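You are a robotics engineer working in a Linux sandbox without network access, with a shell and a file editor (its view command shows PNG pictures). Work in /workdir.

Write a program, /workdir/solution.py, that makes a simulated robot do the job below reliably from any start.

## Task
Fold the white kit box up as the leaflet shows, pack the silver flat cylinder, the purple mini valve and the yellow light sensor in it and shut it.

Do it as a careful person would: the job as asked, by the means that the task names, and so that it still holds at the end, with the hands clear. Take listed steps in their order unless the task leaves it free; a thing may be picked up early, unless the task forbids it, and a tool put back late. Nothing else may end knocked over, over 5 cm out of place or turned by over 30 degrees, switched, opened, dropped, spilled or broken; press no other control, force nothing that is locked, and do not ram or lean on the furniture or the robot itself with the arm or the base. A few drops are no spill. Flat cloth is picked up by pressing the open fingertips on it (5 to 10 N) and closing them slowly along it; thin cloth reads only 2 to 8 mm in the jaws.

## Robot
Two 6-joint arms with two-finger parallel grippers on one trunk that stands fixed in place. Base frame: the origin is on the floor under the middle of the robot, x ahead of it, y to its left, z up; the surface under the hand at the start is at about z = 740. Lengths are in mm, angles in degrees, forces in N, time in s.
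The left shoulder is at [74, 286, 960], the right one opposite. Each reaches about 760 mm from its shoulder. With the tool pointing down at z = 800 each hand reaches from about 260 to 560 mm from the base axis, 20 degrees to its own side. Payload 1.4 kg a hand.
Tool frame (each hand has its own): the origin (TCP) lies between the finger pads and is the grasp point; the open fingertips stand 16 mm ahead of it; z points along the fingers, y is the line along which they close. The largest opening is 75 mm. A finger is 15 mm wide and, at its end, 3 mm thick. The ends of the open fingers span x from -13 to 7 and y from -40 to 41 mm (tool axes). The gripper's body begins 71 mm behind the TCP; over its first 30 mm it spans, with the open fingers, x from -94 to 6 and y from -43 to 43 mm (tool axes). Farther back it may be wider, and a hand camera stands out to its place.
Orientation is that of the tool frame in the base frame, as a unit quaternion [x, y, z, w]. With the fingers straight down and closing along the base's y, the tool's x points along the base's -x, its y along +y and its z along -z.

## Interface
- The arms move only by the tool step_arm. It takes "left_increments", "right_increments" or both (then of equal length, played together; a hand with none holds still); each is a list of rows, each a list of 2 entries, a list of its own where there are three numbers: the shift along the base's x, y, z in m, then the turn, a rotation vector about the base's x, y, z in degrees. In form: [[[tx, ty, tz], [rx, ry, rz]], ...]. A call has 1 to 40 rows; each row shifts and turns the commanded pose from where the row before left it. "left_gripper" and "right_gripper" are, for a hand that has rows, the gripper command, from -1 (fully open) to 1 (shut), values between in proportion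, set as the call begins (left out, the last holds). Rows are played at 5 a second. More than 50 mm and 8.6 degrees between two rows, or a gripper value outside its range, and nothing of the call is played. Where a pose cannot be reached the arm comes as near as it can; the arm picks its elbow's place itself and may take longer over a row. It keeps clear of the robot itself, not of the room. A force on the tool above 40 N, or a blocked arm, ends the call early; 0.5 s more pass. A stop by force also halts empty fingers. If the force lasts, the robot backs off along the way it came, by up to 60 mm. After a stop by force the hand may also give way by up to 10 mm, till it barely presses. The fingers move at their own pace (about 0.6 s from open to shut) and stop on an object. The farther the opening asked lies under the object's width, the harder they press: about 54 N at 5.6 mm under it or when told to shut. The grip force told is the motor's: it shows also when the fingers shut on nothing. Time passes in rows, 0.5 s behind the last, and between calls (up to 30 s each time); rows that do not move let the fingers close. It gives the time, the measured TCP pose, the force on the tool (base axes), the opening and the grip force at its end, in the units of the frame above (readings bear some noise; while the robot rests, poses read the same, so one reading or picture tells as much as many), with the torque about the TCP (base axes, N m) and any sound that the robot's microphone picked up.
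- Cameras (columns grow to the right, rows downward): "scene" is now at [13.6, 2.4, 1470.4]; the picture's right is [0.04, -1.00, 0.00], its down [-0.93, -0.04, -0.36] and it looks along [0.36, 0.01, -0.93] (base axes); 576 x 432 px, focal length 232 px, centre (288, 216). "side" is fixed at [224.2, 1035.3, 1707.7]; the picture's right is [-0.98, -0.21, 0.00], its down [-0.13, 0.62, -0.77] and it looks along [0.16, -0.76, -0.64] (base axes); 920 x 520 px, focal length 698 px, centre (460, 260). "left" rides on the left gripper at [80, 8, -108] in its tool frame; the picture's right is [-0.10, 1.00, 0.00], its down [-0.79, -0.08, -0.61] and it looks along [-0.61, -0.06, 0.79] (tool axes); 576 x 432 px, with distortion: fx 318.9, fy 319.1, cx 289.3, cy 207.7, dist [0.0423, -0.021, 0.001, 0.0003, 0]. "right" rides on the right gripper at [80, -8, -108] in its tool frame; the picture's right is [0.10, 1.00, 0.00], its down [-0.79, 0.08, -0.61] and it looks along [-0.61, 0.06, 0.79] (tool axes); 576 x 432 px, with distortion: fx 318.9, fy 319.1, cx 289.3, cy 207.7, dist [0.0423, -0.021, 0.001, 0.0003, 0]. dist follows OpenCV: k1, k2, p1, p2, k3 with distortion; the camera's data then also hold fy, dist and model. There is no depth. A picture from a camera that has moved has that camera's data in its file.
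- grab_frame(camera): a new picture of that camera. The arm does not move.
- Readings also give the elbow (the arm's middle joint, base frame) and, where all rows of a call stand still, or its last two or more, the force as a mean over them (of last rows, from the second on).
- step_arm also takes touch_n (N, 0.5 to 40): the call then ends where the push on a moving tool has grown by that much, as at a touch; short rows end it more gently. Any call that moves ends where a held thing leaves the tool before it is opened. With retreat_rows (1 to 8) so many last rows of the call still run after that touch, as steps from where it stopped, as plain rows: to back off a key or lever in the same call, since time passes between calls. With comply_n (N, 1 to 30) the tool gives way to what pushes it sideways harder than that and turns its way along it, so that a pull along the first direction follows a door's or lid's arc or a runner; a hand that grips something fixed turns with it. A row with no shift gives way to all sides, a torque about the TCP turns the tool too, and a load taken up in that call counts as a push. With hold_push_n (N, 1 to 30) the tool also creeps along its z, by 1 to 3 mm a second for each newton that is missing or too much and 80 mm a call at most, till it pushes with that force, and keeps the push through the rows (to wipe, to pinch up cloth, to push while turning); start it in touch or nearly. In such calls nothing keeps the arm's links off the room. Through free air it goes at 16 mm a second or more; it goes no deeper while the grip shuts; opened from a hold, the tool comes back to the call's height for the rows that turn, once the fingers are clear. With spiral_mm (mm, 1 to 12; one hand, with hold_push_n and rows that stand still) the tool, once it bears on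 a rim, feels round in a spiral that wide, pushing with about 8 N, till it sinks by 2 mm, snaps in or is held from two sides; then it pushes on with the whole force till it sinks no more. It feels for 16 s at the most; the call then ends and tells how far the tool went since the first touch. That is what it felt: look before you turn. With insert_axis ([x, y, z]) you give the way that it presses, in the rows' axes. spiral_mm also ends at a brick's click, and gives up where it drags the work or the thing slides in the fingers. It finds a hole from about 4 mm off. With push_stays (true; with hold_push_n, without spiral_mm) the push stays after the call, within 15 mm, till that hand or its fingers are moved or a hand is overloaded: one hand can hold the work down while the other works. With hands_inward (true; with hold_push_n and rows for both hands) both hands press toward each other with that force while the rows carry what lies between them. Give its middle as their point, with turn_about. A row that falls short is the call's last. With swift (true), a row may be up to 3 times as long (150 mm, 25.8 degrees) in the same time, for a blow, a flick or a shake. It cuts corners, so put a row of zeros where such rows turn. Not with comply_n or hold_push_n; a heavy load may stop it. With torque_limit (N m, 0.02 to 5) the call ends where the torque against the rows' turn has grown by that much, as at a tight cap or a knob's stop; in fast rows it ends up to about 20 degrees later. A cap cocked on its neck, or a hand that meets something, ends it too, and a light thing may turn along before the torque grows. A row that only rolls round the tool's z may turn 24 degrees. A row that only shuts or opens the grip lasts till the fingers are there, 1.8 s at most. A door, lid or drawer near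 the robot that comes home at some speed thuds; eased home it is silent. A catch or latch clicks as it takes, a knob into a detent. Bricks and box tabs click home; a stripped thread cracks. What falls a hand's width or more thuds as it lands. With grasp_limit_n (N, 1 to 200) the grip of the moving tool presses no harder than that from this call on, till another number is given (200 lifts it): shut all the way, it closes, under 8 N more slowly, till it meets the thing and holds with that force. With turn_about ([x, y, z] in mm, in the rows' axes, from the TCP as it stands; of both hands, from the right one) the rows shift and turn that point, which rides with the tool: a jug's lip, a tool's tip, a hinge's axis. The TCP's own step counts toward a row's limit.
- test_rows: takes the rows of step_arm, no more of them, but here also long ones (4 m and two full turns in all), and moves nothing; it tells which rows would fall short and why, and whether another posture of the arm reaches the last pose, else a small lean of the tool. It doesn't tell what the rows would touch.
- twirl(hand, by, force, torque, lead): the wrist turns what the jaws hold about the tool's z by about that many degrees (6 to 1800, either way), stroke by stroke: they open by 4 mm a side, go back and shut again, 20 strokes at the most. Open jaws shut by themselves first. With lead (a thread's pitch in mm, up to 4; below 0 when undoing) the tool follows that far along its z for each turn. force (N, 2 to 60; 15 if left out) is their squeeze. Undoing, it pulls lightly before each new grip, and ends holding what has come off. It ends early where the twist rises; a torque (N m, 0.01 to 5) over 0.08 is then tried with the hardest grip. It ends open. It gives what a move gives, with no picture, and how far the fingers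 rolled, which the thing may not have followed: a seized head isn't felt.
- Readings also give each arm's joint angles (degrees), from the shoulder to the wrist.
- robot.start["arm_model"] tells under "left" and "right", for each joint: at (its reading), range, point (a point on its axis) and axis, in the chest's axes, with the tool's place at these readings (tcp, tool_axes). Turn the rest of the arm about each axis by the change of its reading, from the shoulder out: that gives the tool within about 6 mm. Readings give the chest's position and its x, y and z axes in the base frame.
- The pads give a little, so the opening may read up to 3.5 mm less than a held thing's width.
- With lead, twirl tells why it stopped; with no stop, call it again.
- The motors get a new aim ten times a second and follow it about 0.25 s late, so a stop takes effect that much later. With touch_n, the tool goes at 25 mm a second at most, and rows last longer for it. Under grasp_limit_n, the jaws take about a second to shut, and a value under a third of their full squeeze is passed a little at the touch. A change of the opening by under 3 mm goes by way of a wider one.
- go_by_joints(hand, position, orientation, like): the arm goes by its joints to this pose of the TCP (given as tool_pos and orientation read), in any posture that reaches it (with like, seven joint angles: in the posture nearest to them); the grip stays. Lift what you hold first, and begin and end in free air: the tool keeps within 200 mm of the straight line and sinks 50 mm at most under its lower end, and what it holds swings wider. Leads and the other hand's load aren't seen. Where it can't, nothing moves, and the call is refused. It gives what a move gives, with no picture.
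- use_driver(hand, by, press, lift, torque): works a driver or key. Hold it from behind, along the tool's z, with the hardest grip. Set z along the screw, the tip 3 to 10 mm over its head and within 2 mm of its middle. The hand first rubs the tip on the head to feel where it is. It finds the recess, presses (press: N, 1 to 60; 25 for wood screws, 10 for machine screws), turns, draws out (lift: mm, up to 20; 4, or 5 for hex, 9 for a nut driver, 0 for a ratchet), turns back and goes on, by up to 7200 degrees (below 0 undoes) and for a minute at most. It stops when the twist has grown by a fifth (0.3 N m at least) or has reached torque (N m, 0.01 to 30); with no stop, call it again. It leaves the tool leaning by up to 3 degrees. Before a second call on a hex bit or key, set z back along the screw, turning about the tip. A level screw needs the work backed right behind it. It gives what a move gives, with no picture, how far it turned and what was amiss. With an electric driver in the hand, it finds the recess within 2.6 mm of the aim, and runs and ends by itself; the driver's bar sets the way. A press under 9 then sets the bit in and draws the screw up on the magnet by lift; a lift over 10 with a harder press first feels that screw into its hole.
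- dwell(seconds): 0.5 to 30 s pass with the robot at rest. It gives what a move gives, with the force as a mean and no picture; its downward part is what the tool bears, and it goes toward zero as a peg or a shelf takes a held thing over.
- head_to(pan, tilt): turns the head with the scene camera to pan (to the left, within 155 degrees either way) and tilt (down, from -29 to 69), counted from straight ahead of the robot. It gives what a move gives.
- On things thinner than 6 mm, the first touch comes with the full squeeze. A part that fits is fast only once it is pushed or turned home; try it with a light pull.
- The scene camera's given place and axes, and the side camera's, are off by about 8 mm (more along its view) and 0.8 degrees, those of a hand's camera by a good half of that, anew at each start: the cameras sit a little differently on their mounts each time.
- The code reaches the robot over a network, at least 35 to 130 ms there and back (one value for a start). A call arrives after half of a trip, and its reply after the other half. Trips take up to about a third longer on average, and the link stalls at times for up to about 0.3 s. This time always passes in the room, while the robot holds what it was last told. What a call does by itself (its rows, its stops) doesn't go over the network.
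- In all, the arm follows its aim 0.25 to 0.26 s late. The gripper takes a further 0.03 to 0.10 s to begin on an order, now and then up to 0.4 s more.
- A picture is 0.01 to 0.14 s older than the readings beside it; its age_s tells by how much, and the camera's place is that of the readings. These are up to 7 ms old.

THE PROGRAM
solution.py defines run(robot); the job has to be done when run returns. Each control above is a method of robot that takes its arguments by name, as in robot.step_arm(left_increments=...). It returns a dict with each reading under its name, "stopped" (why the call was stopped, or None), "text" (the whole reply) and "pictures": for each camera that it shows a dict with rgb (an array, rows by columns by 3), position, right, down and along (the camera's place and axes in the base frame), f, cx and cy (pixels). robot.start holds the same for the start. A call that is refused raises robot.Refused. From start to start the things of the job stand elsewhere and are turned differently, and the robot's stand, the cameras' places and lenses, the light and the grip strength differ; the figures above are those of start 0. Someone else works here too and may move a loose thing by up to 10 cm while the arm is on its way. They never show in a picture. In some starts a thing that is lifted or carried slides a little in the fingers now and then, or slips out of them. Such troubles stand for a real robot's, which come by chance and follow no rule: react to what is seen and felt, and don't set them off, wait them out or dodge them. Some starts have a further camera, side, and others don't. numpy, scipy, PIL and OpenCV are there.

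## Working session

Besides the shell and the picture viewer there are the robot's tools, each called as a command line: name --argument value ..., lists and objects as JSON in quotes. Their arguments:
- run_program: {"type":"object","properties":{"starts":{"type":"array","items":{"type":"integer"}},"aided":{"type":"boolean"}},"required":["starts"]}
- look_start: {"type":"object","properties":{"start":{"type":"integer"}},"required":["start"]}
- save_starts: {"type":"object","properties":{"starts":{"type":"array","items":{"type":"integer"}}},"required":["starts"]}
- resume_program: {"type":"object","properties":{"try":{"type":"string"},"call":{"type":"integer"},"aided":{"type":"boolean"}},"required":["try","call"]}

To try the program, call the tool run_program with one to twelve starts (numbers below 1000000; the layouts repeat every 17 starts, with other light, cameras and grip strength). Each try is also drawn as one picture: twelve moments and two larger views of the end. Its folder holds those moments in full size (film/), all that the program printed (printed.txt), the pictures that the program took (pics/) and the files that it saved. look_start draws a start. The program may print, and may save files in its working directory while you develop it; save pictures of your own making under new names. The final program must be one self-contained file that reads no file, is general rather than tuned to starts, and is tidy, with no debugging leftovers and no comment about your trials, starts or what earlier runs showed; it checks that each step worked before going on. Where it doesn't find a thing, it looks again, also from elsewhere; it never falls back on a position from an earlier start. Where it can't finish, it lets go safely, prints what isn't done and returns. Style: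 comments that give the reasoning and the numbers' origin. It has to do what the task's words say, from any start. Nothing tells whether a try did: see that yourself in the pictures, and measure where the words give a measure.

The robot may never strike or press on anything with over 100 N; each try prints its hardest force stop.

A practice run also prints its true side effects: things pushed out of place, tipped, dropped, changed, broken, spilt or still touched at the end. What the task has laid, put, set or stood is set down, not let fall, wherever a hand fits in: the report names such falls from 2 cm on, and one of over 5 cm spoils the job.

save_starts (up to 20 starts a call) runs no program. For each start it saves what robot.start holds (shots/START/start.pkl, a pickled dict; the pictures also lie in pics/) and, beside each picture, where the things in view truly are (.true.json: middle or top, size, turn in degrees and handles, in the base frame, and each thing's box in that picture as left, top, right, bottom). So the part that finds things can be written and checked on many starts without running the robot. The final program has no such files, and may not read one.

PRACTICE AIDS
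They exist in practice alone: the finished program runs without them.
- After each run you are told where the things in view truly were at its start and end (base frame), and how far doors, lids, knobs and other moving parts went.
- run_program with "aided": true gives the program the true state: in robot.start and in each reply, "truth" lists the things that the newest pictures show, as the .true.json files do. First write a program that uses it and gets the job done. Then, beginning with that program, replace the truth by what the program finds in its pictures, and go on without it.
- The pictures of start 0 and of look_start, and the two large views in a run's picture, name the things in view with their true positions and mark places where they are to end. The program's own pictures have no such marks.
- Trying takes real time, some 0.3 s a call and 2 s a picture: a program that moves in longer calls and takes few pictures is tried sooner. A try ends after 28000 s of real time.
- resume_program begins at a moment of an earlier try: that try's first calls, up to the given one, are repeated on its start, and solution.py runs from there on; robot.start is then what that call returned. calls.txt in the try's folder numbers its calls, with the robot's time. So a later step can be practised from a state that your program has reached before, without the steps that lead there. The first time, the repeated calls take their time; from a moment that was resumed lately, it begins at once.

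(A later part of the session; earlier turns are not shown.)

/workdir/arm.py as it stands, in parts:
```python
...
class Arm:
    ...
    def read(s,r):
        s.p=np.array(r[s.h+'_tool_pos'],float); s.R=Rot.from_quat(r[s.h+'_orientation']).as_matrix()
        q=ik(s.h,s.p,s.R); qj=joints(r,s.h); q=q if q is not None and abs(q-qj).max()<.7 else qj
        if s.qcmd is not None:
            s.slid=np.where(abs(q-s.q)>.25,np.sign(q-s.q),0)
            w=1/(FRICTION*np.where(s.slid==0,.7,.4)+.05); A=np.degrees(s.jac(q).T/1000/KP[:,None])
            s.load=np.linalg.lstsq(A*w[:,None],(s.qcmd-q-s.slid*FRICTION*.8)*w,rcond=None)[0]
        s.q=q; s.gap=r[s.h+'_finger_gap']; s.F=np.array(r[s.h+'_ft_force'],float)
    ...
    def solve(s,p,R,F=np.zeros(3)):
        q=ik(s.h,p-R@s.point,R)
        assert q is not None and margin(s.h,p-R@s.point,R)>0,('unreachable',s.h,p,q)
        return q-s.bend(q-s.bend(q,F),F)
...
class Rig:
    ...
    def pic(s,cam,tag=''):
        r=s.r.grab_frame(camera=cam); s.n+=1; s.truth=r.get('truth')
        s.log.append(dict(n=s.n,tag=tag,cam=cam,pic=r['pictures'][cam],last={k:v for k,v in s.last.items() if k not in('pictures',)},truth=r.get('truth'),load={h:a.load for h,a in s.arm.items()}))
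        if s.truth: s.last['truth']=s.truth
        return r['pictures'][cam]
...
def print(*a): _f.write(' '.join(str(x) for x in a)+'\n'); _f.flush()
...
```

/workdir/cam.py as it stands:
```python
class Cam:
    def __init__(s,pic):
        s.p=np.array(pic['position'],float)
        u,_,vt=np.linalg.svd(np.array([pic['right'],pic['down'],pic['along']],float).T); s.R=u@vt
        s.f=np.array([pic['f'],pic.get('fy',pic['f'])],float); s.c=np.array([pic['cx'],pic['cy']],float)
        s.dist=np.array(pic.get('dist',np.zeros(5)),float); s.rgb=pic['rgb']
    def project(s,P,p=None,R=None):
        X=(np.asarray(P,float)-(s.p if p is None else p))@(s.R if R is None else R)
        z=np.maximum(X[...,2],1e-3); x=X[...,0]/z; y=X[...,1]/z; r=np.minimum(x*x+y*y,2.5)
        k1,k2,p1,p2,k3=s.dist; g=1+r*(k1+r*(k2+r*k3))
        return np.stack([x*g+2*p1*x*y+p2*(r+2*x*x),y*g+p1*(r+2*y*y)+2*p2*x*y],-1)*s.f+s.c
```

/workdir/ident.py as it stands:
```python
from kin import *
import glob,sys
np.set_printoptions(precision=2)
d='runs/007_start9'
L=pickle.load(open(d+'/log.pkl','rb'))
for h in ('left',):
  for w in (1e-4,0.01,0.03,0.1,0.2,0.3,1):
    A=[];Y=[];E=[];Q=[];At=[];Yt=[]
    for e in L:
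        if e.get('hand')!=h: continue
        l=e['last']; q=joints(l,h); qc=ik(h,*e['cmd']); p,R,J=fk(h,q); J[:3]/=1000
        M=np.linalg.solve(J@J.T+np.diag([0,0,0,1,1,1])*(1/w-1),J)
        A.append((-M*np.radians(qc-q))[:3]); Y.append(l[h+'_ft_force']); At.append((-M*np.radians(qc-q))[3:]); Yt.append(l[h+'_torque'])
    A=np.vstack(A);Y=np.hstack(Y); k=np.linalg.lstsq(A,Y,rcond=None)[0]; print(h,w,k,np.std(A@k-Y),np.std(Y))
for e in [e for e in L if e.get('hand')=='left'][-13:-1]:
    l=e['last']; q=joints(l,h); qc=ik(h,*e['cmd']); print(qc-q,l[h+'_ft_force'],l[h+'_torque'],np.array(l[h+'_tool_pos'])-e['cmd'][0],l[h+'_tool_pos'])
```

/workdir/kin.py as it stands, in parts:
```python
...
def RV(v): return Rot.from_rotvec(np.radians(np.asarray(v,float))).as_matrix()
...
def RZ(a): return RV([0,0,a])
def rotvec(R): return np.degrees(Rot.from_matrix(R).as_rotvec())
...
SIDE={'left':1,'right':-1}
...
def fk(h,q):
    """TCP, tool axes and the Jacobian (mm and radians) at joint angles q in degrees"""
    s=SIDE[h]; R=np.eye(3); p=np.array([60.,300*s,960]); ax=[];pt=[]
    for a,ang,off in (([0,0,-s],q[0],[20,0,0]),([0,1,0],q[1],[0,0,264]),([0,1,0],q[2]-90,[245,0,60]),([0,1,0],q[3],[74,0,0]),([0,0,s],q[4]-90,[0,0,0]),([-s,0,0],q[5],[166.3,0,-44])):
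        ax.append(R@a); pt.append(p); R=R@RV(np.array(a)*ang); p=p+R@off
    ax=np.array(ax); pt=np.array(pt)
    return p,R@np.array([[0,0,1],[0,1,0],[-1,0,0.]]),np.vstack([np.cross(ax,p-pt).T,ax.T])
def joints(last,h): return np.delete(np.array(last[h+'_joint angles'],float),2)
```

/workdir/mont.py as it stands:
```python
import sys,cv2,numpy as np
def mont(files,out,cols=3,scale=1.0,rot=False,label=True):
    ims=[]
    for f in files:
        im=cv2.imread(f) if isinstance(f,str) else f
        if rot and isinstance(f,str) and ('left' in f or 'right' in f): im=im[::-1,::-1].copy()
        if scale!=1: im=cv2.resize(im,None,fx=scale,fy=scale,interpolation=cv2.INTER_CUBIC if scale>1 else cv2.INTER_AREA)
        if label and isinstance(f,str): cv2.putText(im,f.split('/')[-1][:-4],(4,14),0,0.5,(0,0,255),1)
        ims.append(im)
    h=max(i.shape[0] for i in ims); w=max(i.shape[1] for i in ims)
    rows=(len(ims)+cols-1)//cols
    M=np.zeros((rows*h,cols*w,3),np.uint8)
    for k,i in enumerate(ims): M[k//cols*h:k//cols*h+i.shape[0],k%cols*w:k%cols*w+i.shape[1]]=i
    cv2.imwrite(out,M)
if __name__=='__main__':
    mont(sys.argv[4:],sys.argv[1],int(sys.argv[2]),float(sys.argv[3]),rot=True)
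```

```bash
cd /workdir; ./lg runs/019_start0 | head -40; ./lg runs/021_start0; ./lg runs/022_start0; python3 mont.py v/a.png 3 0.9 $(ls runs/019_start0/pics/*.png runs/021_start0/pics/*.png runs/020_start0/pics/*.png| grep -v 000_ | grep -E 'right|left' | head -6)
```

```text
5 l tip [333.5 -56.1 741.3] err [-2.5 3.9 -0.7] [0.8 0.5 -0. ] F [-0.4 -0.4 21.3] gap 0.0
down corner [-198.2 -2.6] edge [-184.5 0. ] F [-2.6 0.3 10. ] -121.0 {}
push corner [-179.7 1.5] edge [-184.5 0. ] F [2.4 -7.4 -0.3] -120.0 {}
push corner [-179.7 1.5] edge [-184.5 0. ] F [2.4 -7.4 -0.3] -120.0 {}
k2 corner [-177.9 13.1] edge [-183.6 11.7] F [3.2 -12. -3.1] -120.0 {'inner wall': 3.4, 'wall top': 3.7, 'front wall': 3.0}
k5 corner [-174.3 27.3] edge [-179.9 26.7] F [3.7 -12. -0.8] -120.0 {'inner wall': 8.4, 'wall top': 8.9, 'front wall': 6.5}
k9 corner [-165.7 43.5] edge [-171.1 43.5] F [4.3 -11.3 -0.2] -120.0 {'inner wall': 14.3, 'wall top': 16.4, 'front wall': 10.5}
k13 corner [-127.3 60.3] edge [-183.8 8.9] F [4.7 -2.1 -1.5] -120.0 {'wall top': 10.7, 'inner wall': -1.6}
off corner [-194.1 10.4] edge [-183.8 9. ] F [0.4 -1.5 2.6] -120.0 {'inner wall': -1.5, 'wall top': 10.7}
under corner [-180.1 5.6] edge [-184.1 6.9] F [2.4 -8.5 -2.8] -120.0 {'inner wall': -1.3, 'wall top': 8.3}
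in corner [-173.7 24.9] edge [-177.8 26.3] F [4. -9.4 -0.7] -120.0 {'inner wall': 6.3, 'wall top': 23.1}
 back corner [-180.9 5.3] edge [-184.1 6.9] F [-4.9 0.8 2.6] -120.0 {'inner wall': -1.5, 'wall top': 8.5}
in corner [-168.5 31.3] edge [-173.3 33.1] F [3.5 -14.4 2.9] -120.0 {'inner wall': 9.8, 'wall top': 28.7}
 back corner [-180.3 7.1] edge [-183.8 8.6] F [-5.5 1.5 3.1] -120.0 {'inner wall': -0.7, 'wall top': 9.6}
in corner [-161.5 38.5] edge [-165.6 41.2] F [2.6 -14.7 6.9] -118.0 {'inner wall': 14.3, 'wall top': 36.4}
 back corner [-181.2 6.6] edge [-183.9 8.1] F [-2.2 0.5 1.1] -118.0 {'inner wall': -1.5, 'wall top': 9.8}
in corner [-118.8 52.4] edge [-120. 54.6] F [-0.1 -3.2 4.8] -118.0 {'inner wall': 11.7, 'wall top': 89.1, 'front wall': 0.7}
 back corner [-173.5 9. ] edge [-166.9 41.2] F [-4. 3.3 2.8] -118.0 {'inner wall': 1.4, 'wall top': 44.8, 'front wall': 1.1}
in corner [-114.4 40.3] edge [-102.3 65.2] F [5.4 -6.5 -2.7] -118.0 {'inner wall': 6.3, 'wall top': 91.5, 'front wall': 19.4}
 back corner [-174.7 9.3] edge [-161.3 49.6] F [-3.8 3.8 3.1] -118.0 {'inner wall': 1.4, 'wall top': 47.4, 'front wall': 5.8}
in corner [-99.7 44. ] edge [-72.4 62.9] F [5.2 -8.5 -0.1] -118.0 {'inner wall': 5.8, 'wall top': 99, 'front wall': 41.2}
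 back corner [-174.5 8.8] edge [-156.4 58.4] F [-4.2 4.4 2.1] -118.0 {'wall top': 45.5, 'front wall': 13.5}
in corner [-74.5 51.4] edge [-32.7 72.3] F [5.2 -4.2 2.7] -118.0 {'wall top': 64.2, 'front wall': 89.4}
 back corner [-174. 10.] edge [-158.1 61.9] F [-4.2 3.6 3.8] -118.0 {'inner wall': -1.7, 'wall top': 35.6, 'front wall': 20.7}
in corner [-73.3 31.7] edge [-64.2 101.5] F [4. -6.8 -1.1] -118.0 {'inner wall': -4.1, 'front wall': 101.7}
STOP ['stopped in row 4 (right hand): the held thing left the tool; the commanded pose is now the measured one']
 back corner [-85.4 27.2] edge [-81.1 102. ] F [3.3 -4.4 -1.1] -118.0 {'wall top': 17.5, 'inner wall': -1.5, 'front wall': 81.6}
now corner [-85.4 27.2] edge [-81.1 101.9] F [3.3 -4.4 -1.1] -118.0 {'wall top': 17.8, 'inner wall': -1.5, 'front wall': 81.4}
later corner [-170.6 13. ] edge [-158.4 67.1] F [-4.6 3.5 2.5] -117.0 {'inner wall': -1.6, 'wall top': 17.3, 'front wall': 32.6}

2 l tip [339.5 -112. 739.7] err [-5.5 6. -2.3] [1.3 0.7 -0.5] load [-0.1 -0.7 -20.7] gap 0.0
5 over [110.7 -150.8 6. ] load [0.2 0.3 -0. ] box [336, -121, 741] -1.0 
6 down [113.2 -153. -3.7] load [0.1 1.4 -5. ] box [336, -121, 741] -1.0 
7 push [112.4 -131.7 0. ] load [0.4 4.1 -1.2] box [336, -120, 741] -1.0 
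9 ear [115.4 -129.1 35.9] load [-0.3 6. -4.7] box [336, -120, 741] -1.0 rfear=34
10 off [116.1 -141.5 42.2] load [-0.1 0.3 -1.1] box [336, -120, 741] -1.0 rfear=12
11 low [129.2 -154.2 3.6] load [-0.2 -0.1 1. ] box [336, -120, 741] -1.0 rfear=12
12 under [123.8 -82.3 1.3] load [-0.1 1.1 0.6] box [336, -120, 741] -1.0 rfear=30
14 lift [121.1 -81.1 10.6] load [-1.4 0.9 5.1] box [336, -120, 741] -1.0 rfear=35 rside=12
15 lift [100. -73.7 42. ] load [-0.7 1.5 0.3] box [336, -120, 741] -1.0 rfear=95 rside=2

2 l tip [339.5 -112.2 739.7] err [-5.5 5.8 -2.3] [1.4 0.7 -0.3] load [-0. -0.8 -21. ] gap 0.0
5 over [110.6 -151.5 6.5] load [0.2 0.5 -0.2] box [336, -121, 741] -1.0 
6 down [113.4 -153.2 -3.7] load [-0.1 1.4 -4.9] box [336, -121, 741] -1.0 
7 push [113.3 -131.5 0.2] load [0.2 4. -1.2] box [336, -120, 741] -1.0 
9 ear [116.2 -127.8 37.7] load [-0.5 5.6 -4.3] box [336, -120, 741] -1.0 rfear=36
10 off [115.5 -140.4 42. ] load [-0.3 0. -1. ] box [336, -120, 741] -1.0 rfear=13
12 low [112.9 -128.6 0.5] load [0.4 -0.6 1.1] box [336, -120, 741] -1.0 rfear=13
13 in50 [114.5 -108.3 39.1] load [0.1 1. -0.6] box [336, -120, 741] -1.0 rfear=55
14 back [115.7 -129.9 7.2] load [1. 0.1 0.2] box [336, -120, 741] -1.0 rfear=26
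15 5s [116.1 -130.1 7.1] load [0.9 -0.3 0.9] box [336, -120, 741] -1.0 rfear=26
16 in70 [114.3 -89. 49.5] load [-0.3 0.2 -0.2] box [336, -120, 741] -1.0 rfear=79
17 back [116.1 -128.9 9.7] load [0.5 -0.3 0.9] box [336, -120, 741] -1.0 rfear=39
18 5s [116.6 -129.1 9.7] load [0.3 -0.9 1.9] box [336, -120, 741] -1.0 rfear=39
19 in90 [113.8 -71. 53.8] load [-0.1 0.6 -0.6] box [336, -120, 741] -1.0 rfear=99
20 back [116.1 -128.8 12.3] load [-0. -0. 0.7] box [336, -120, 741] -1.0 rfear=50
21 5s [116.5 -128.9 12.3] load [-0.1 -0.3 1.1] box [336, -120, 741] -1.0 rfear=50
22 in90 [112.5 -70. 54. ] load [-0.1 0.2 -0.3] box [336, -120, 741] -1.0 rfear=100
23 held [112.6 -68.1 54.4] load [-0.5 -0.3 0.2] box [336, -121, 741] -1.0 rfear=101
24 back [114.7 -127.2 13.7] load [0.3 -0.3 0.9] box [336, -121, 741] -1.0 rfear=59
25 5s [115.1 -127.4 13.7] load [0.2 -0.8 1.8] box [336, -121, 741] -1.0 rfear=59
26 in110 [113. -49.6 49. ] load [0. -0.1 -0.4] box [336, -121, 741] -1.0 rfear=121
27 back [116. -125.5 15.3] load [0.1 -0.6 1.1] box [336, -121, 741] -1.0 rfear=64
28 5s [116.4 -125.7 15.4] load [0. -1.1 2.1] box [336, -121, 741] -1.0 rfear=64
29 in130 [112.7 -36.8 38.7] load [0.4 -0.1 -0.5] box [336, -121, 741] -1.0 rfear=138
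30 back [116.8 -125.4 18.2] load [0.1 -0.2 0.9] box [336, -121, 741] -1.0 rfear=72
31 5s [117.3 -125.6 18.3] load [0.1 -0.7 1.8] box [336, -121, 741] -1.0 rfear=72
32 in150 [113.4 -29.4 21.6] load [-0.1 -0.1 -1.5] box [336, -121, 741] -1.0 rfear=158
33 back [116.5 -122.7 23. ] load [0.2 -0.6 0.9] box [336, -121, 741] -1.0 rfear=82
34 5s [116.8 -122.9 23. ] load [0.2 -1. 1.8] box [336, -121, 741] -1.0 rfear=82
35 in175 [108.7 -24. 7.8] load [0.4 0.2 -11.1] box [336, -121, 741] -1.0 rfear=172
36 back [115.9 -120.6 25.3] load [0.6 -0.5 0.9] box [336, -121, 741] -1.0 rfear=93
37 5s [116.3 -120.8 25.4] load [0.5 -1. 1.9] box [336, -121, 741] -1.0 rfear=93
38 in175 [110. -24.7 7.6] load [0.3 0.8 -12.3] box [336, -121, 741] -1.0 rfear=172
39 held [110.1 -24.7 7.5] load [0.4 1.1 -13.6] box [336, -121, 741] -1.0 rfear=172
40 back [115.5 -120.9 26.3] load [0.1 -0.5 1. ] box [336, -121, 741] -1.0 rfear=104
41 5s [116.1 -121. 26.3] load [-0.1 -1. 1.8] box [336, -121, 741] -1.0 rfear=104
42 later [117.1 -121.6 25.9] load [-0.2 -0.6 1.3] box [336, -121, 741] -1.0 rfear=104
```

View /workdir/v/a.png

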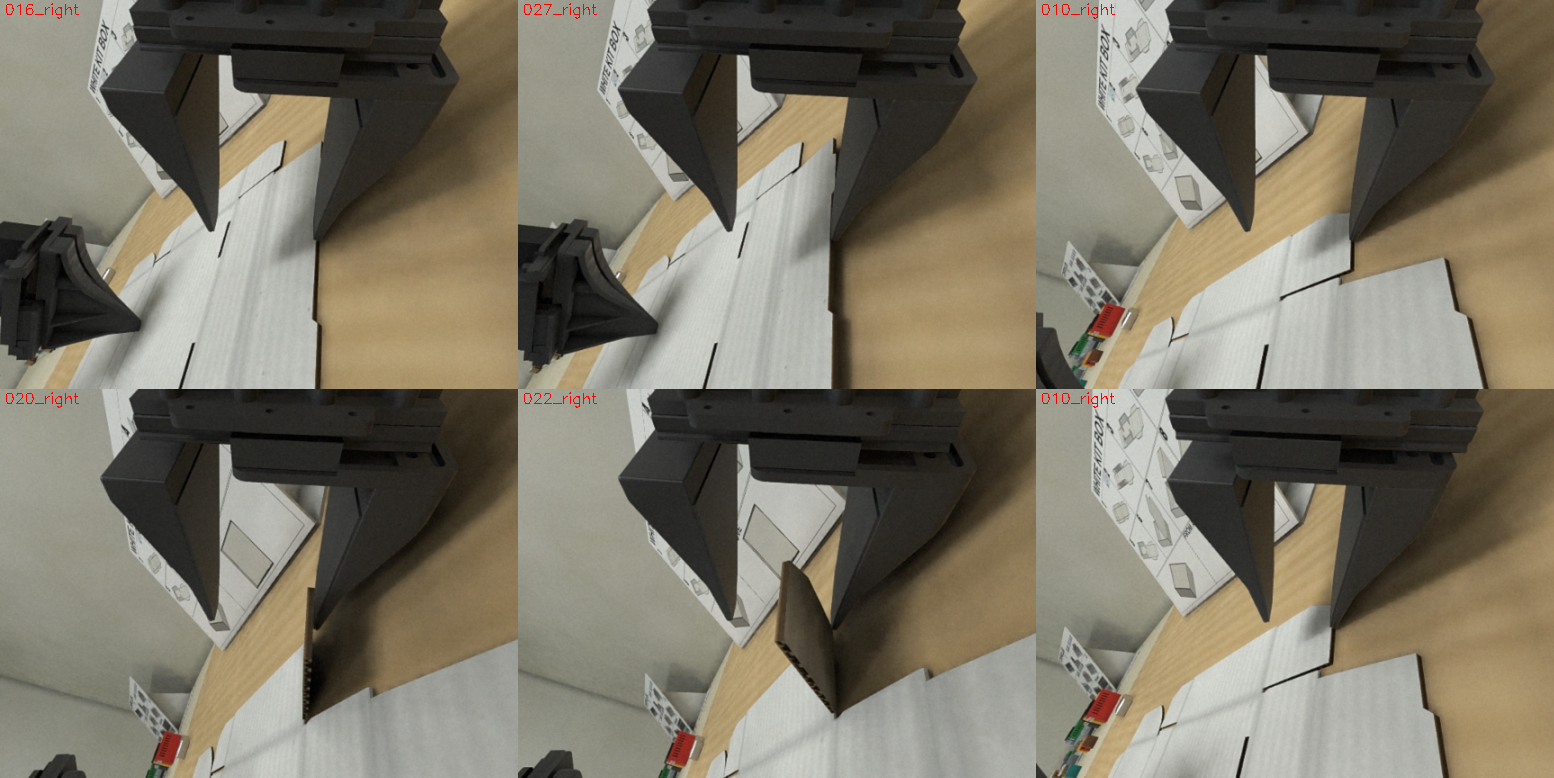

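```bash
cd /workdir; cat > t.py <<'E'
from kin import *
exec(open('cam.py').read())
from scipy.ndimage import map_coordinates
def fingertip(cam,grey,p,R,s):
    """pixel of the end of one open finger"""
    x=cam.project(p+R@[5,s*38.7,16]); d=x-cam.project(p+R@[5,s*40,6]); d/=np.linalg.norm(d); n=np.array([-d[1],d[0]])
    a=np.arange(-60,45,.25); b=np.arange(-45,45,.25); X=x+a[:,None,None]*d+b[None,:,None]*n
    g=map_coordinates(grey,[X[...,1],X[...,0]],order=1)
    return g,X
out=[]
for k in range(17):
    S=pickle.load(open(f'shots/{k}/start.pkl','rb'))
    for h in SIDE:
        cam=Cam(S['pictures'][h]); p=np.array(S[h+'_tool_pos']); R=Rot.from_quat(S[h+'_orientation']).as_matrix()
        grey=cam.rgb.astype(np.float32).max(2)
        if k<3:
          for s in(1,-1): out.append(cv2.cvtColor(np.clip(fingertip(cam,grey,p,R,s)[0]*1.5,0,255).astype(np.uint8),8)[::2,::2])
from mont import mont
mont(out,'v/a.png',6)
print(S.keys()); print({k:v for k,v in S['pictures']['left'].items() if k!='rgb'})
E
python3 t.py
```

```text
dict_keys(['stopped', 'text', 'time', 'left_tool_pos', 'left_orientation', 'left_ft_force', 'left_torque', 'left_finger_gap', 'left_grasp_force', 'left_joint angles', 'left_elbow', 'right_tool_pos', 'right_orientation', 'right_ft_force', 'right_torque', 'right_finger_gap', 'right_grasp_force', 'right_joint angles', 'right_elbow', 'chest position', 'chest axes', 'head pan, tilt', 'pictures', 'arm_model'])
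{'position': array([ 191.6,    0.6, 1059.7]), 'right': array([ 0.1,  1. , -0. ]), 'down': array([ 0.8, -0.1,  0.6]), 'along': array([ 0.6, -0.1, -0.8]), 'f': 318.9, 'cx': 289.3, 'cy': 207.7, 'fy': 319.1, 'dist': array([ 0., -0.,  0.,  0.,  0.]), 'model': 'radial', 'age_s': 0.052}
```

View /workdir/v/a.png

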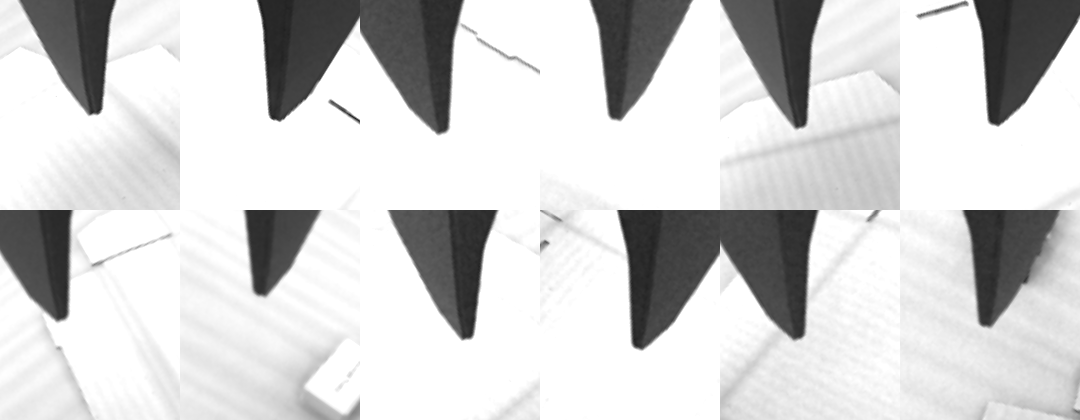

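```bash
cd /workdir; cat > t.py <<'E'
from kin import *
exec(open('cam.py').read())
from scipy.ndimage import map_coordinates,label
from scipy.optimize import least_squares
np.set_printoptions(precision=2)
def fingertip(cam,grey,p,R,s):
    """pixel of the end of one open finger"""
    x=cam.project(p+R@[5,s*38.7,16]); d=x-cam.project(p+R@[5,s*40,6]); d/=np.linalg.norm(d); n=np.array([-d[1],d[0]])
    a=np.arange(-60,45,.25); b=np.arange(-55,55,.25); X=x+a[:,None,None]*d+b[None,:,None]*n
    g=map_coordinates(grey,[X[...,1],X[...,0]],order=1)
    lab,_=label(g<(np.percentile(g,3)+np.median(g))/2)
    m=lab==np.bincount(lab[0][lab[0]>0]).argmax()
    i=np.nonzero(m.sum(1)>=12)[0][-1]
    return x+a[i]*d+b[m[i-8]].mean()*n
out={h:[] for h in SIDE}
for k in range(17):
    S=pickle.load(open(f'shots/{k}/start.pkl','rb'))
    for h in SIDE:
        cam=Cam(S['pictures'][h]); p=np.array(S[h+'_tool_pos']); R=Rot.from_quat(S[h+'_orientation']).as_matrix()
        grey=cam.rgb.astype(np.float32).max(2)
        y=np.array([fingertip(cam,grey,p,R,s) for s in(1,-1)])
        r=least_squares(lambda z:(cam.project(p+(np.array([[0,38.7,0],[0,-38.7,0]])+z)@R.T)-y).ravel(),[5,0,16.])
        print(k,h,r.x,r.fun,R.T@(cam.p-p),cam.f,cam.c,S[h+'_finger_gap']); out[h].append(r.x)
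for h in SIDE: print(np.median(out[h],0),np.mean(out[h],0),np.std(out[h],0))
E
python3 t.py
```

```text
0 left [ 4.09  1.27 15.54] [ 0.02  0.19 -0.02 -0.19] [  79.7     8.1  -107.79] [318.9 319.1] [289.3 207.7] 75.0
0 right [ 4.87 -3.11 18.37] [ 0.04 -0.45 -0.04  0.44] [  80.75   -7.56 -108.3 ] [318.9 319.1] [289.3 207.7] 75.0
1 left [ 0.32 -1.1  23.66] [ 0.01  0.14 -0.01 -0.14] [  79.57    8.28 -107.82] [318.9 319.1] [289.3 207.7] 75.2
1 right [ 1.23 -5.   10.84] [ 0.04 -0.46 -0.04  0.45] [  80.47   -8.15 -108.35] [318.9 319.1] [289.3 207.7] 75.2
2 left [ 4.65  3.03 21.68] [ 0.13  1.47 -0.13 -1.52] [  79.5     8.51 -108.19] [318.9 319.1] [289.3 207.7] 75.0
2 right [ 1.75 -2.27 20.29] [ 0.   -0.01 -0.    0.01] [  80.95   -8.45 -108.47] [318.9 319.1] [289.3 207.7] 75.0
3 left [11.33  7.62 12.3 ] [-0.07 -0.75  0.06  0.78] [  79.67    7.79 -107.78] [318.9 319.1] [289.3 207.7] 75.0
3 right [ 4.32 -0.58 14.1 ] [ 0.08 -0.93 -0.08  0.9 ] [  79.26   -7.42 -108.09] [318.9 319.1] [289.3 207.7] 75.0
4 left [ 8.47 -0.42 12.95] [ 0.11  1.24 -0.1  -1.28] [  80.04    8.12 -108.06] [318.9 319.1] [289.3 207.7] 75.0
4 right [16.51 -4.91  6.66] [ 0.07 -0.77 -0.07  0.74] [  80.22   -8.36 -108.09] [318.9 319.1] [289.3 207.7] 75.0
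5 left [ 6.6   4.98 22.25] [-0.02 -0.22  0.02  0.23] [  80.02    8.16 -107.85] [318.9 319.1] [289.3 207.7] 75.0
5 right [ 2.11 -0.87 18.71] [ 0.04 -0.43 -0.04  0.42] [  80.04   -8.77 -108.41] [318.9 319.1] [289.3 207.7] 75.0
6 left [ 3.79 -1.13 24.25] [ 0.05  0.58 -0.05 -0.6 ] [  79.88    7.85 -107.67] [318.9 319.1] [289.3 207.7] 74.9
6 right [-1.05  1.99 13.97] [-0.    0.02  0.   -0.02] [  80.7    -7.95 -108.19] [318.9 319.1] [289.3 207.7] 74.9
7 left [-7.94 -1.3  24.19] [ 0.06  0.67 -0.06 -0.69] [  79.52    7.8  -107.84] [318.9 319.1] [289.3 207.7] 75.0
7 right [ 6.69 -2.62 13.27] [-0.01  0.11  0.01 -0.11] [  79.95   -6.72 -108.39] [318.9 319.1] [289.3 207.7] 75.0
8 left [ 2.33 -1.04 13.69] [ 0.04  0.48 -0.04 -0.5 ] [  80.35    7.74 -107.83] [318.9 319.1] [289.3 207.7] 74.9
8 right [10.69 -1.65 12.11] [ 0.02 -0.24 -0.02  0.23] [  79.14   -8.33 -108.42] [318.9 319.1] [289.3 207.7] 74.9
9 left [9.5  5.11 9.07] [ 0.06  0.66 -0.06 -0.68] [  79.93    8.19 -107.91] [318.9 319.1] [289.3 207.7] 75.0
9 right [ 3.14  0.98 25.89] [ 0.05 -0.62 -0.05  0.6 ] [  80.28   -8.93 -108.44] [318.9 319.1] [289.3 207.7] 75.0
10 left [ 2.37  1.29 19.46] [ 0.  0. -0. -0.] [  79.96    7.   -107.76] [318.9 319.1] [289.3 207.7] 75.0
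10 right [-2.2  -5.19 20.88] [-0.02  0.29  0.02 -0.29] [  79.48   -7.06 -108.14] [318.9 319.1] [289.3 207.7] 75.0
11 left [-0.24 -2.27 17.28] [-0.   -0.01  0.    0.01] [  79.2     8.02 -107.9 ] [318.9 319.1] [289.3 207.7] 75.0
11 right [ 4.22  3.95 17.49] [ 0.11 -1.43 -0.12  1.39] [  80.5    -7.93 -108.31] [318.9 319.1] [289.3 207.7] 75.0
12 left [ 5.02 -0.07 17.  ] [ 0.02  0.21 -0.02 -0.22] [  79.86    8.19 -107.92] [318.9 319.1] [289.3 207.7] 75.0
12 right [10.13  2.15 23.92] [ 0.83 -9.95 -0.86  9.65] [  80.53   -8.23 -108.55] [318.9 319.1] [289.3 207.7] 75.0
13 left [12.73  2.18  7.6 ] [-0.02 -0.22  0.02  0.23] [  79.86    7.55 -107.68] [318.9 319.1] [289.3 207.7] 75.0
13 right [ 7.45  4.47 14.12] [ 0.04 -0.5  -0.04  0.49] [  78.85   -7.66 -108.27] [318.9 319.1] [289.3 207.7] 75.0
14 left [-0.   -3.45 17.05] [ 0.03  0.39 -0.03 -0.41] [  80.18    8.06 -108.  ] [318.9 319.1] [289.3 207.7] 75.0
14 right [11.94  0.61  6.93] [-0.05  0.59  0.05 -0.57] [  80.46   -8.95 -108.48] [318.9 319.1] [289.3 207.7] 75.0
15 left [ 3.53  2.52 10.1 ] [ 0.11  1.3  -0.11 -1.34] [  79.94    8.04 -107.84] [318.9 319.1] [289.3 207.7] 75.1
15 right [ 3.78 -4.   22.46] [-0.03  0.4   0.03 -0.39] [  80.53   -7.83 -107.95] [318.9 319.1] [289.3 207.7] 75.1
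16 left [ 1.71 -0.95 26.64] [-0.01 -0.08  0.01  0.08] [  80.33    8.22 -107.83] [318.9 319.1] [289.3 207.7] 75.1
16 right [ 6.16 -5.3  19.32] [ 0.   -0.01 -0.    0.01] [  79.94   -8.65 -108.44] [318.9 319.1] [289.3 207.7] 75.1
[ 3.79 -0.07 17.05] [ 4.01  0.96 17.34] [4.79 2.87 5.67]
[ 4.32 -1.65 17.49] [ 5.4  -1.26 16.43] [4.69 3.11 5.41]
```

```bash
cd /workdir; mkdir -p old; mv bot.py lib0.py ident.py old/; cp arm.py old/arm1.py; cp e.py old/e1.py
cat > vis.py <<'E'
from scipy.ndimage import map_coordinates,label
from scipy.optimize import least_squares
import copy
TABLE=740.; CARD=3.
def _both(pts): return pts+[(-u,v) for u,v in pts[::-1]]
def _panels():
    P={'base':(None,_both([(91.5,-81.5),(91.5,81.5)]),(0,0),(0,1)),
       'back':('base',_both([(92,81.5),(92,129.5)]),(0,81.5),(0,1)),
       'lid':('back',_both([(87.8,129.5),(87.8,282.6)]),(0,129.5),(0,1)),
       'flap':('lid',_both([(82.7,282.6),(71,322)]),(0,282.6),(0,1)),
       'front':('base',_both([(92.3,-129.5),(92.3,-81.5)]),(0,-81.5),(0,-1)),
       'top':('front',_both([(88,-136.4),(88,-129.5)]),(0,-129.5),(0,-1)),
       'inner':('top',_both([(28,-184.5),(28,-187.5),(62,-187.5),(62,-184.5),(86,-184.5),(88,-136.4)]),(0,-136.4),(0,-1))}
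    for s,k in((1,'+'),(-1,'-')):
        m=lambda pts:[(s*u,v) for u,v in pts][::s]
        P['side'+k]=('base',m([(91.5,-78.3),(140,-78.3),(140,78.3),(91.5,78.3)]),(91.5*s,0),(s,0))
        P['fear'+k]=('side'+k,m([(95,-140.5),(128,-140.5),(138,-120.5),(138,-78.3),(95,-78.3)]),(0,-78.3),(0,-1))
        P['bear'+k]=('side'+k,m([(95,78.3),(138,78.3),(138,112),(128,132.4),(95,132.4)]),(0,78.3),(0,1))
        P['wing'+k]=('lid',m([(87,134.5),(96.4,136.6),(107,145),(118,160),(127.6,178.7),(127.6,259.7),(87,275.8)]),(87*s,0),(s,0))
    return P
PANELS=_panels(); NAMES=list(PANELS)
def _edges(step=4.):
    """points along each panel's rim: place, outward normal, panel, and the panel beyond a crease (-1 at a cut)"""
    loops=[(n,PANELS[n][1]) for n in NAMES]+[('base',[(u,-74.9),(u+36,-74.9),(u+36,-79.4),(u,-79.4)]) for u in(27,-63)]
    out=[]
    for n,loop in loops:
        loop=np.array(loop,float)
        for a,b in zip(loop,np.roll(loop,-1,0)):
            L=np.linalg.norm(b-a); normal=np.array([b[1]-a[1],a[0]-b[0]])/L
            for t in np.linspace(2.5/L,1-2.5/L,max(2,int(L/step))) if L>6 else []:
                x=a+t*(b-a); near=[i for i,m in enumerate(NAMES) if m!=n and cv2.pointPolygonTest(np.float32(PANELS[m][1]),tuple(x+1.2*normal),False)>0]
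                out.append((*x,*normal,NAMES.index(n),near[0] if near else -1))
    return np.array(out)
_E=_edges(); _E=np.vstack([np.c_[_E,np.full(len(_E),s)] for s in(1,-1)])
E_FACE=_E[:,6]; E_AT=np.c_[_E[:,:2],E_FACE*CARD/2]; E_OUT=np.c_[_E[:,2:4],0*E_FACE]; E_PANEL=_E[:,4].astype(int); E_NEXT=_E[:,5].astype(int)
HULLS=[]
for _n in NAMES:
    _h=cv2.convexHull(np.float32(PANELS[_n][1]))[:,0]; _d=np.roll(_h,-1,0)-_h; _m=np.c_[_d[:,1],-_d[:,0]]/np.linalg.norm(_d,axis=1)[:,None]
    HULLS.append((_m,(_m*_h).sum(1)))
class Box:
    def __init__(s,x,y,yaw):
        s.p=np.array([x,y,TABLE+CARD/2]); s.R=RZ(yaw); s.angle=dict.fromkeys(NAMES,0.)
    @property
    def yaw(s): return np.degrees(np.arctan2(s.R[1,0],s.R[0,0]))
    def but(s,**angles):
        b=copy.copy(s); b.angle={**s.angle,**angles}; return b
    def frames(s):
        F={None:(s.R,s.p)}
        for n,(parent,_,(u,v),(du,dv)) in PANELS.items():
            R,p=F[parent]; a=np.radians(s.angle[n]); K=np.array([[0,0,-du],[0,0,-dv],[du,dv,0.]])
            Q=R@(np.eye(3)+np.sin(a)*K+(1-np.cos(a))*K@K); F[n]=(Q,p+(R-Q)@[u,v,0])
        return np.array([F[n][0] for n in NAMES]),np.array([F[n][1] for n in NAMES])
    def on(s,name,uvw):
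        R,p=s.frames(); i=NAMES.index(name); return p[i]+R[i]@np.asarray(uvw,float)
    def points(s,idx):
        R,p=s.frames(); k=E_PANEL[idx]; return np.einsum('nij,nj->ni',R[k],E_AT[idx])+p[k]
    def moved(s,d,pivot,hinges=()):
        b=s.but(**{n:s.angle[n]+a for n,a in zip(hinges,d[6:])}); Q=RV(d[3:6]); b.p=pivot+Q@(s.p-pivot)+d[:3]; b.R=Q@s.R; return b
class View:
    def __init__(s,pic):
        s.p=np.array(pic['position'],float)
        u,_,vt=np.linalg.svd(np.array([pic['right'],pic['down'],pic['along']],float).T); s.R=u@vt
        s.f=np.array([pic['f'],pic.get('fy',pic['f'])],float); s.c=np.array([pic['cx'],pic['cy']],float)
        s.dist=np.array(pic.get('dist',np.zeros(5)),float); s.rgb=pic['rgb']
        f=cv2.GaussianBlur(s.rgb.astype(np.float32),(0,0),.7); s.white=f[...,2]-.45*f[...,0]; s.light=f.max(2); s.pivot=s.p
    def project(s,P):
        X=(np.asarray(P,float)-s.p)@s.R
        z=np.maximum(X[...,2],1e-3); x=X[...,0]/z; y=X[...,1]/z; r=np.minimum(x*x+y*y,2.5)
        k1,k2,p1,p2,k3=s.dist; g=1+r*(k1+r*(k2+r*k3))
        return np.stack([x*g+2*p1*x*y+p2*(r+2*x*x),y*g+p1*(r+2*y*y)+2*p2*x*y],-1)*s.f+s.c
    def inside(s,x,rim=3): return ((x>rim)&(x<np.array(s.rgb.shape[1::-1])-1-rim)).all(-1)
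    def rim(s,box):
        """the rim points that this camera should see: their numbers, pixels and outward normals"""
        R,p=box.frames(); k=E_PANEL; P=np.einsum('nij,nj->ni',R[k],E_AT)+p[k]; ray=s.p-P; ray/=np.linalg.norm(ray,axis=1)[:,None]
        facing=(R[k,:,2]*ray).sum(1)*E_FACE; beyond=(R[E_NEXT,:,2]*ray).sum(1)*E_FACE
        x=s.project(P); idx=np.nonzero((facing>.12)&((E_NEXT<0)|(beyond<0))&s.inside(x)&((P-s.p)@s.R[:,2]>40))[0]
        free=np.ones(len(idx),bool)
        for i,(normals,offsets) in enumerate(HULLS):
            a=(s.p-p[i])@R[i]; b=(P[idx]-p[i])@R[i]; crosses=(b[:,2]*a[2]<0)&(k[idx]!=i)
            hit=b[:,:2]+(a[:2]-b[:,:2])*(b[:,2]/np.where(crosses,b[:,2]-a[2],1))[:,None]
            free&=~(crosses&((hit@normals.T-offsets).max(1)<1))
        idx=idx[free]; out=np.einsum('nij,nj->ni',R[k[idx]],E_OUT[idx]); x=x[idx]
        t=s.project(P[idx]+np.cross(R[k[idx],:,2],out))-x; n=np.c_[t[:,1],-t[:,0]]/(np.linalg.norm(t,axis=1)[:,None]+1e-9)
        return idx,x,n*np.sign(((s.project(P[idx]+out)-x)*n).sum(1))[:,None]
    def match(s,box,reach):
        idx,x,n=s.rim(box); k=np.arange(-reach-1,reach+1.01,.5); X=x[:,None]+k[None,:,None]*n[:,None]
        w=map_coordinates(s.white,[X[...,1],X[...,0]],order=1,cval=np.nan); g=np.nan_to_num(w[:,:-4]-w[:,4:]); k=k[2:-2]
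        if reach>4: g[cv2.erode(map_coordinates(s.light,[X[...,1],X[...,0]],order=1),np.ones((1,9)))[:,2:-2]<60]*=.3
        j=np.clip((np.minimum(g,45+g/10)*(1-.3*(k/reach)**2)).argmax(1),1,len(k)-2); i=np.arange(len(x))
        a,b,c=g[i,j-1],g[i,j],g[i,j+1]; off=k[j]+.5*np.clip(.5*(a-c)/np.minimum(a-2*b+c,-1e-6),-1,1); ok=b>14
        return idx[ok],(x+off[:,None]*n)[ok],n[ok],len(idx)
    def fit(s,box,reaches,sigma,hinges=()):
        """sigma: how far shift (mm), turn and hinges (degrees) are expected to be off"""
        d=np.zeros(6+len(hinges)); prior=np.diag(1/np.asarray(sigma,float)**2); H=prior; r=np.zeros(0); total=0
        for reach in reaches:
            idx,y,n,total=s.match(box.moved(d,s.pivot,hinges),reach)
            if len(idx)<8: break
            f=lambda d:((s.project(box.moved(d,s.pivot,hinges).points(idx))-y)*n).sum(1)
            r=f(d); J=np.array([(f(d+e*.05)-r)/.05 for e in np.eye(len(d))]).T; scale=max(.5,reach/5); step=np.zeros(len(d))
            for _ in range(6):
                w=1/(scale**2+(r+J@step)**2)/4; H=J.T@(w[:,None]*J)+prior; step=-np.linalg.solve(H,J.T@(w*r)+prior@d)
            d=d+step; r=r+J@step
        b=box.moved(d,s.pivot,hinges); b.cov=np.linalg.inv(H); b.hits=int((abs(r)<1).sum()); b.total=total
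        return b
    def draw(s,box):
        im=cv2.resize(s.rgb[...,::-1],None,fx=2,fy=2,interpolation=cv2.INTER_CUBIC)
        for x in s.rim(box)[1]: cv2.circle(im,tuple(np.round((x*2+.5)*4).astype(int).tolist()),5,(0,0,255),-1,cv2.LINE_AA,2)
        return im
E
cat > t.py <<'E'
import time
exec(open('kin.py').read()); exec(open('vis.py').read())
from mont import mont
ims=[]
for d in ('runs/003_start0','runs/007_start9'):
    for e in pickle.load(open(d+'/log.pkl','rb')):
        if 'pic' in e and e['tag'] in('blank',''):
            b=Box(336,-121,-.75) if 'start0' in d else Box(349,-75.4,1.7)
            v=View(e['pic']); v.pivot=np.array(e['last'][e['cam']+'_tool_pos']); t=time.time()
            r=v.fit(b,(30,20,14,10,6,4,3),[20,20,20,5,5,5])
            print(e['cam'],r.hits,r.total,r.p-b.p,rotvec(r.R@b.R.T),np.sqrt(np.diag(r.cov))*10,round(time.time()-t,2))
            ims.append(v.draw(r))
mont(ims[::len(ims)//6][:6],'v/a.png',3,.5)
E
python3 t.py
```

```text
left 117 126 [-10.5   2.3  10.8] [-1.6  1.9 -1.4] [13.7  8.9 24.7  5.4  6.3  2.8] 0.04
left 144 164 [-8.9  3.9  7. ] [-1.   2.5 -1.5] [ 9.3 12.3  4.1  4.   3.8  2.9] 0.05
left 133 134 [-7.3  6.7  9.9] [-1.2  2.1 -1.5] [16.  10.3  5.2  4.6  8.1  1.5] 0.04
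left 69 70 [-10.3   4.1  12.9] [-1.6  1.3 -1.6] [23.1  8.  19.3  5.8 14.5  1.2] 0.04
right 185 222 [ 1.7 -1.5 -3.2] [-2.6 -0.9 -2.6] [8.3 4.5 5.6 1.1 4.1 0.9] 0.05
right 168 203 [  5.4  -5.5 -10.1] [-3.3 -0.2 -2.3] [8.4 3.7 5.4 1.6 3.4 0.9] 0.05
right 110 123 [  6.1  -1.8 -15.8] [-2.8 -1.4 -2.5] [29.2 11.  13.8  5.2 15.5  1.6] 0.04
right 154 169 [ 1.5  2.3 -5.2] [-2.1 -0.9 -2.6] [15.  14.6  3.4  4.3  7.4  1. ] 0.03
right 193 245 [  7.6  -1.1 -10.1] [-1.   0.4 -0.7] [6.4 4.1 3.6 1.4 1.8 1.4] 0.05
right 184 249 [ 7.  -2.  -9.5] [-0.9  0.  -0.4] [8.5 4.5 4.1 1.7 1.9 1.9] 0.05
right 248 259 [-2.4  2.2 -8.5] [-1.1  0.8 -0.3] [8.1 5.1 4.4 1.1 1.7 0.8] 0.05
right 178 221 [ 5.3  4.2 -8.6] [-0.6  0.6 -0.5] [8.9 6.2 4.5 1.4 3.6 1.3] 0.05
right 289 343 [-2.  -1.6 -7.4] [-1.5  0.7  0.1] [4.3 2.8 1.9 0.7 1.2 0.4] 0.06
right 123 328 [-3.8 -1.3 -7.4] [-1.5  0.6 -0.3] [7.6 4.5 5.1 1.3 2.6 1.2] 0.06
right 227 335 [ 4.9  0.3 -6.8] [-0.6 -0.1 -0.5] [3.4 4.2 2.9 0.9 1.4 0.8] 0.06
right 235 271 [-0.3  1.4 -8.9] [-1.   0.4 -0.9] [7.  5.8 4.4 1.  1.7 1. ] 0.06
right 148 217 [ 5.6  1.3 -7.7] [-0.7  0.1 -0.6] [14.3  7.6 10.6  2.4  4.6  1.6] 0.05
right 261 293 [-1.8 -0.1 -8.3] [-1.3  0.2 -0.2] [4.8 3.8 2.5 0.8 1.3 0.6] 0.06
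right 309 342 [ 3.7  1.7 -8.9] [-1.   0.6 -0.9] [3.8 2.9 2.5 0.7 1.  0.6] 0.06
right 163 170 [ 0.7  3.3 -6.1] [-0.7  0.4 -0.4] [12.3 15.4  9.6  4.4  3.4  3.6] 0.05
right 203 222 [-1.7  4.3 -8.2] [-0.7  0.3 -0.6] [5.6 3.7 4.  1.2 1.4 1.1] 0.05
right 131 134 [ 1.8  3.8 -5.4] [-0.8  0.3 -1.1] [12.2  7.4 11.7  3.4  2.3  2.4] 0.05
right 153 263 [ 3.   4.3 -9.4] [-0.9  0.6 -0.4] [3.2 2.2 3.2 0.8 1.4 1.2] 0.05
right 98 206 [  3.4   5.5 -10.4] [-1.   0.9 -0.7] [16.8  4.4 14.   2.6  3.   3.9] 0.05
left 163 163 [-23.7  29.8 -13.6] [ 4.6  2.3 -4.3] [16.2 25.1 16.8  6.1  4.9  4.4] 0.05
left 231 252 [-6.7 30.4  0.7] [ 3.8  1.7 -4.9] [11.8  8.1  5.8  1.3  2.9  1.2] 0.05
left 75 210 [-0.2 10.1 -2.1] [ 5.   3.7 -5. ] [21.9 38.2 31.2  9.1  7.3  9.4] 0.05
left 160 169 [ 3.5 29.6  2.6] [ 3.1  1.2 -4.7] [10.1  7.5  7.6  2.5  2.6  1.9] 0.05
left 246 295 [-4.6 29.5  0.8] [ 3.   1.8 -4.9] [5.9 4.1 4.3 1.4 1.4 0.8] 0.06
left 168 186 [14.2 31.7  5.2] [ 3.5  0.7 -4.6] [15.6  7.   5.4  2.2  3.3  2.7] 0.05
left 220 285 [ 8.6 29.5  4.6] [ 3.9  1.7 -4.6] [8.3 7.7 3.5 1.5 1.9 0.9] 0.06
left 323 418 [-5.2 23.3 -1.7] [ 3.5  2.6 -5. ] [6.4 2.9 2.5 0.7 1.6 0.5] 0.07
left 190 215 [14.2 16.3  6. ] [ 3.6  0.9 -5. ] [8.  4.9 5.  1.5 2.  1.4] 0.05
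left 162 165 [-14.6  33.5  -6.8] [ 5.1  2.5 -4. ] [7.9 6.3 7.8 1.6 3.9 1.6] 0.05
left 132 164 [-18.1  23.2  -4.6] [ 4.1  2.3 -4.4] [11.6 15.6 25.4  7.4  6.7  4.8] 0.05
left 233 255 [ 9.8 23.1 -0.8] [ 3.5  0.7 -4.7] [10.7  6.3  3.8  1.5  2.1  1.7] 0.05
left 282 362 [ 0.  24.7 -0.2] [ 4.   1.7 -5.1] [5.4 4.2 3.1 0.9 1.5 0.7] 0.06
left 168 218 [-12.3  21.2   3.5] [ 3.2  2.7 -4.8] [8.2 7.7 6.3 1.7 3.5 1.5] 0.05
left 139 235 [ 7.  23.1  4.9] [ 3.7  1.4 -5.4] [5.8 4.2 3.1 1.1 1.7 1.6] 0.06
left 93 219 [ 7.5 19.4  4.8] [ 3.9  1.3 -5. ] [6.8 8.1 4.6 1.1 2.2 2.4] 0.05
```

View /workdir/v/a.png

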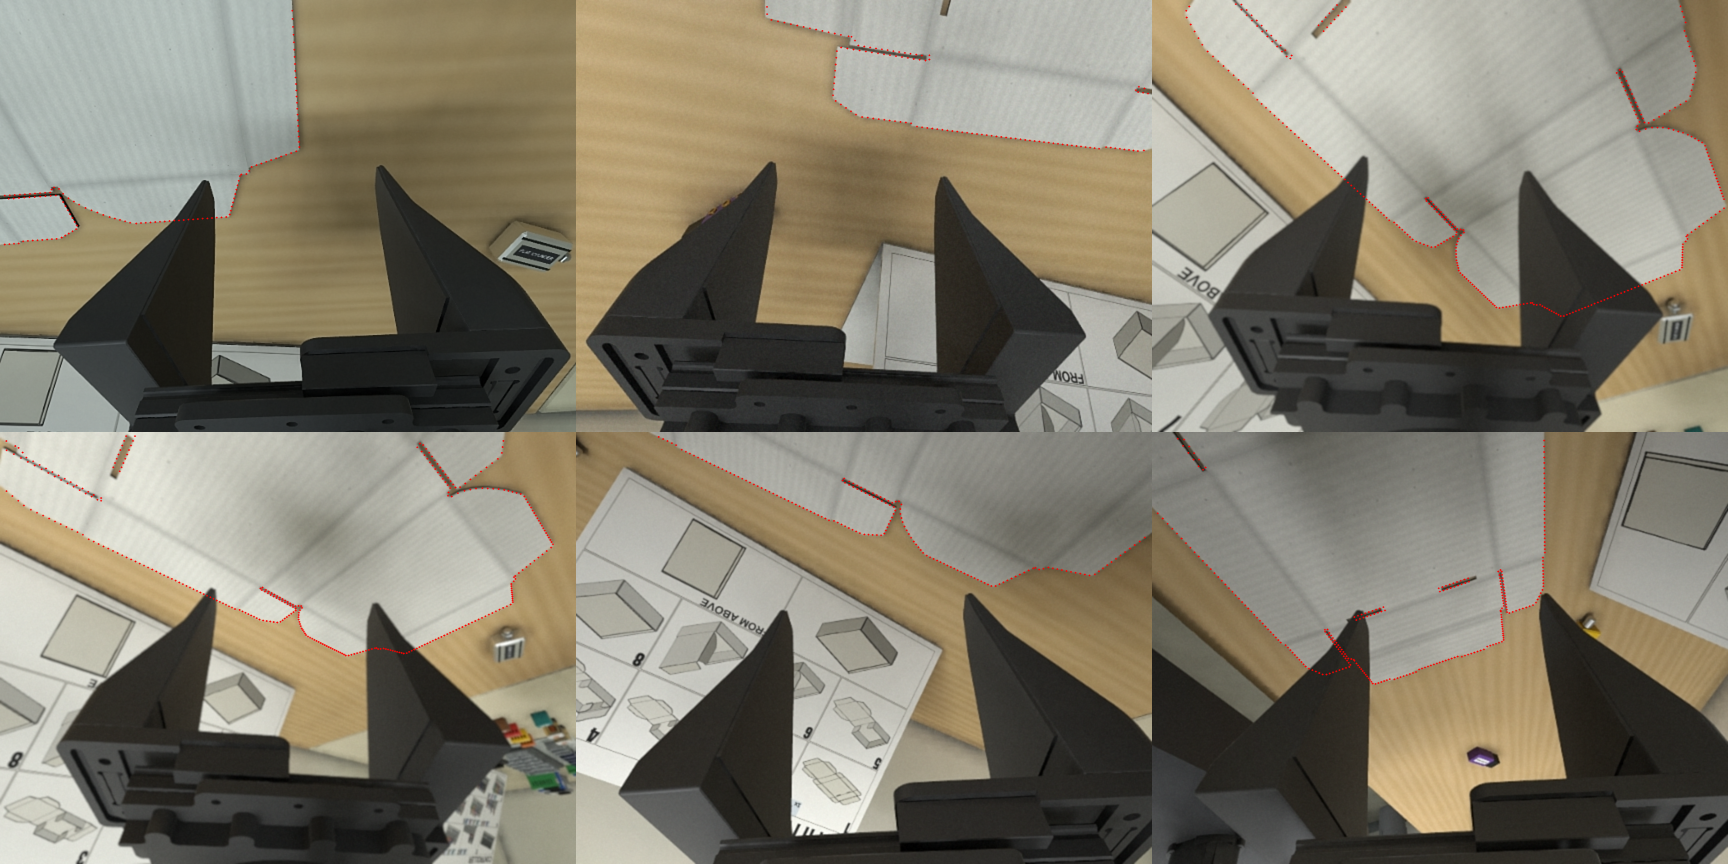

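```bash
cd /workdir; cat > t.py <<'E'
exec(open('kin.py').read()); exec(open('vis.py').read())
np.set_printoptions(precision=3)
for e in pickle.load(open('runs/007_start9/log.pkl','rb'))[:14]:
    if 'pic' in e and e['cam'] in SIDE:
        h=e['cam']; v=View(e['pic']); l=e['last']; p=np.array(l[h+'_tool_pos']); R=Rot.from_quat(l[h+'_orientation']).as_matrix()
        p2,R2,_=fk(h,joints(l,h))
        print(h,R.T@(v.p-p),rotvec(R.T@v.R),'|',R2.T@(v.p-p2),rotvec(R2.T@v.R))
print(e['pic']['position'],e['pic']['right'],l[h+'_tool_pos'],l[h+'_orientation'],l[h+'_joint angles']); print(l['text'])
E
python3 t.py
```

```text
right [  78.918   -8.323 -108.374] [-30.54  -27.757  81.11 ] | [  78.732   -8.59  -108.439] [-30.507 -27.831  81.093]
right [  78.611   -7.453 -108.58 ] [-30.44  -27.87   81.276] | [  78.564   -8.106 -108.04 ] [-30.573 -27.923  81.115]
right [  80.691   -8.311 -108.671] [-30.535 -27.661  81.147] | [  80.579   -8.335 -108.656] [-30.541 -27.772  81.084]
right [  79.548   -8.788 -108.653] [-30.563 -27.715  81.089] | [  79.74    -8.609 -108.81 ] [-30.515 -27.768  81.138]Traceback (most recent call last):
  File "/workdir/t.py", line 8, in <module>
    print(e['pic']['position'],e['pic']['right'],l[h+'_tool_pos'],l[h+'_orientation'],l[h+'_joint angles']); print(l['text'])
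          ~^^^^^^^
KeyError: 'pic'
```

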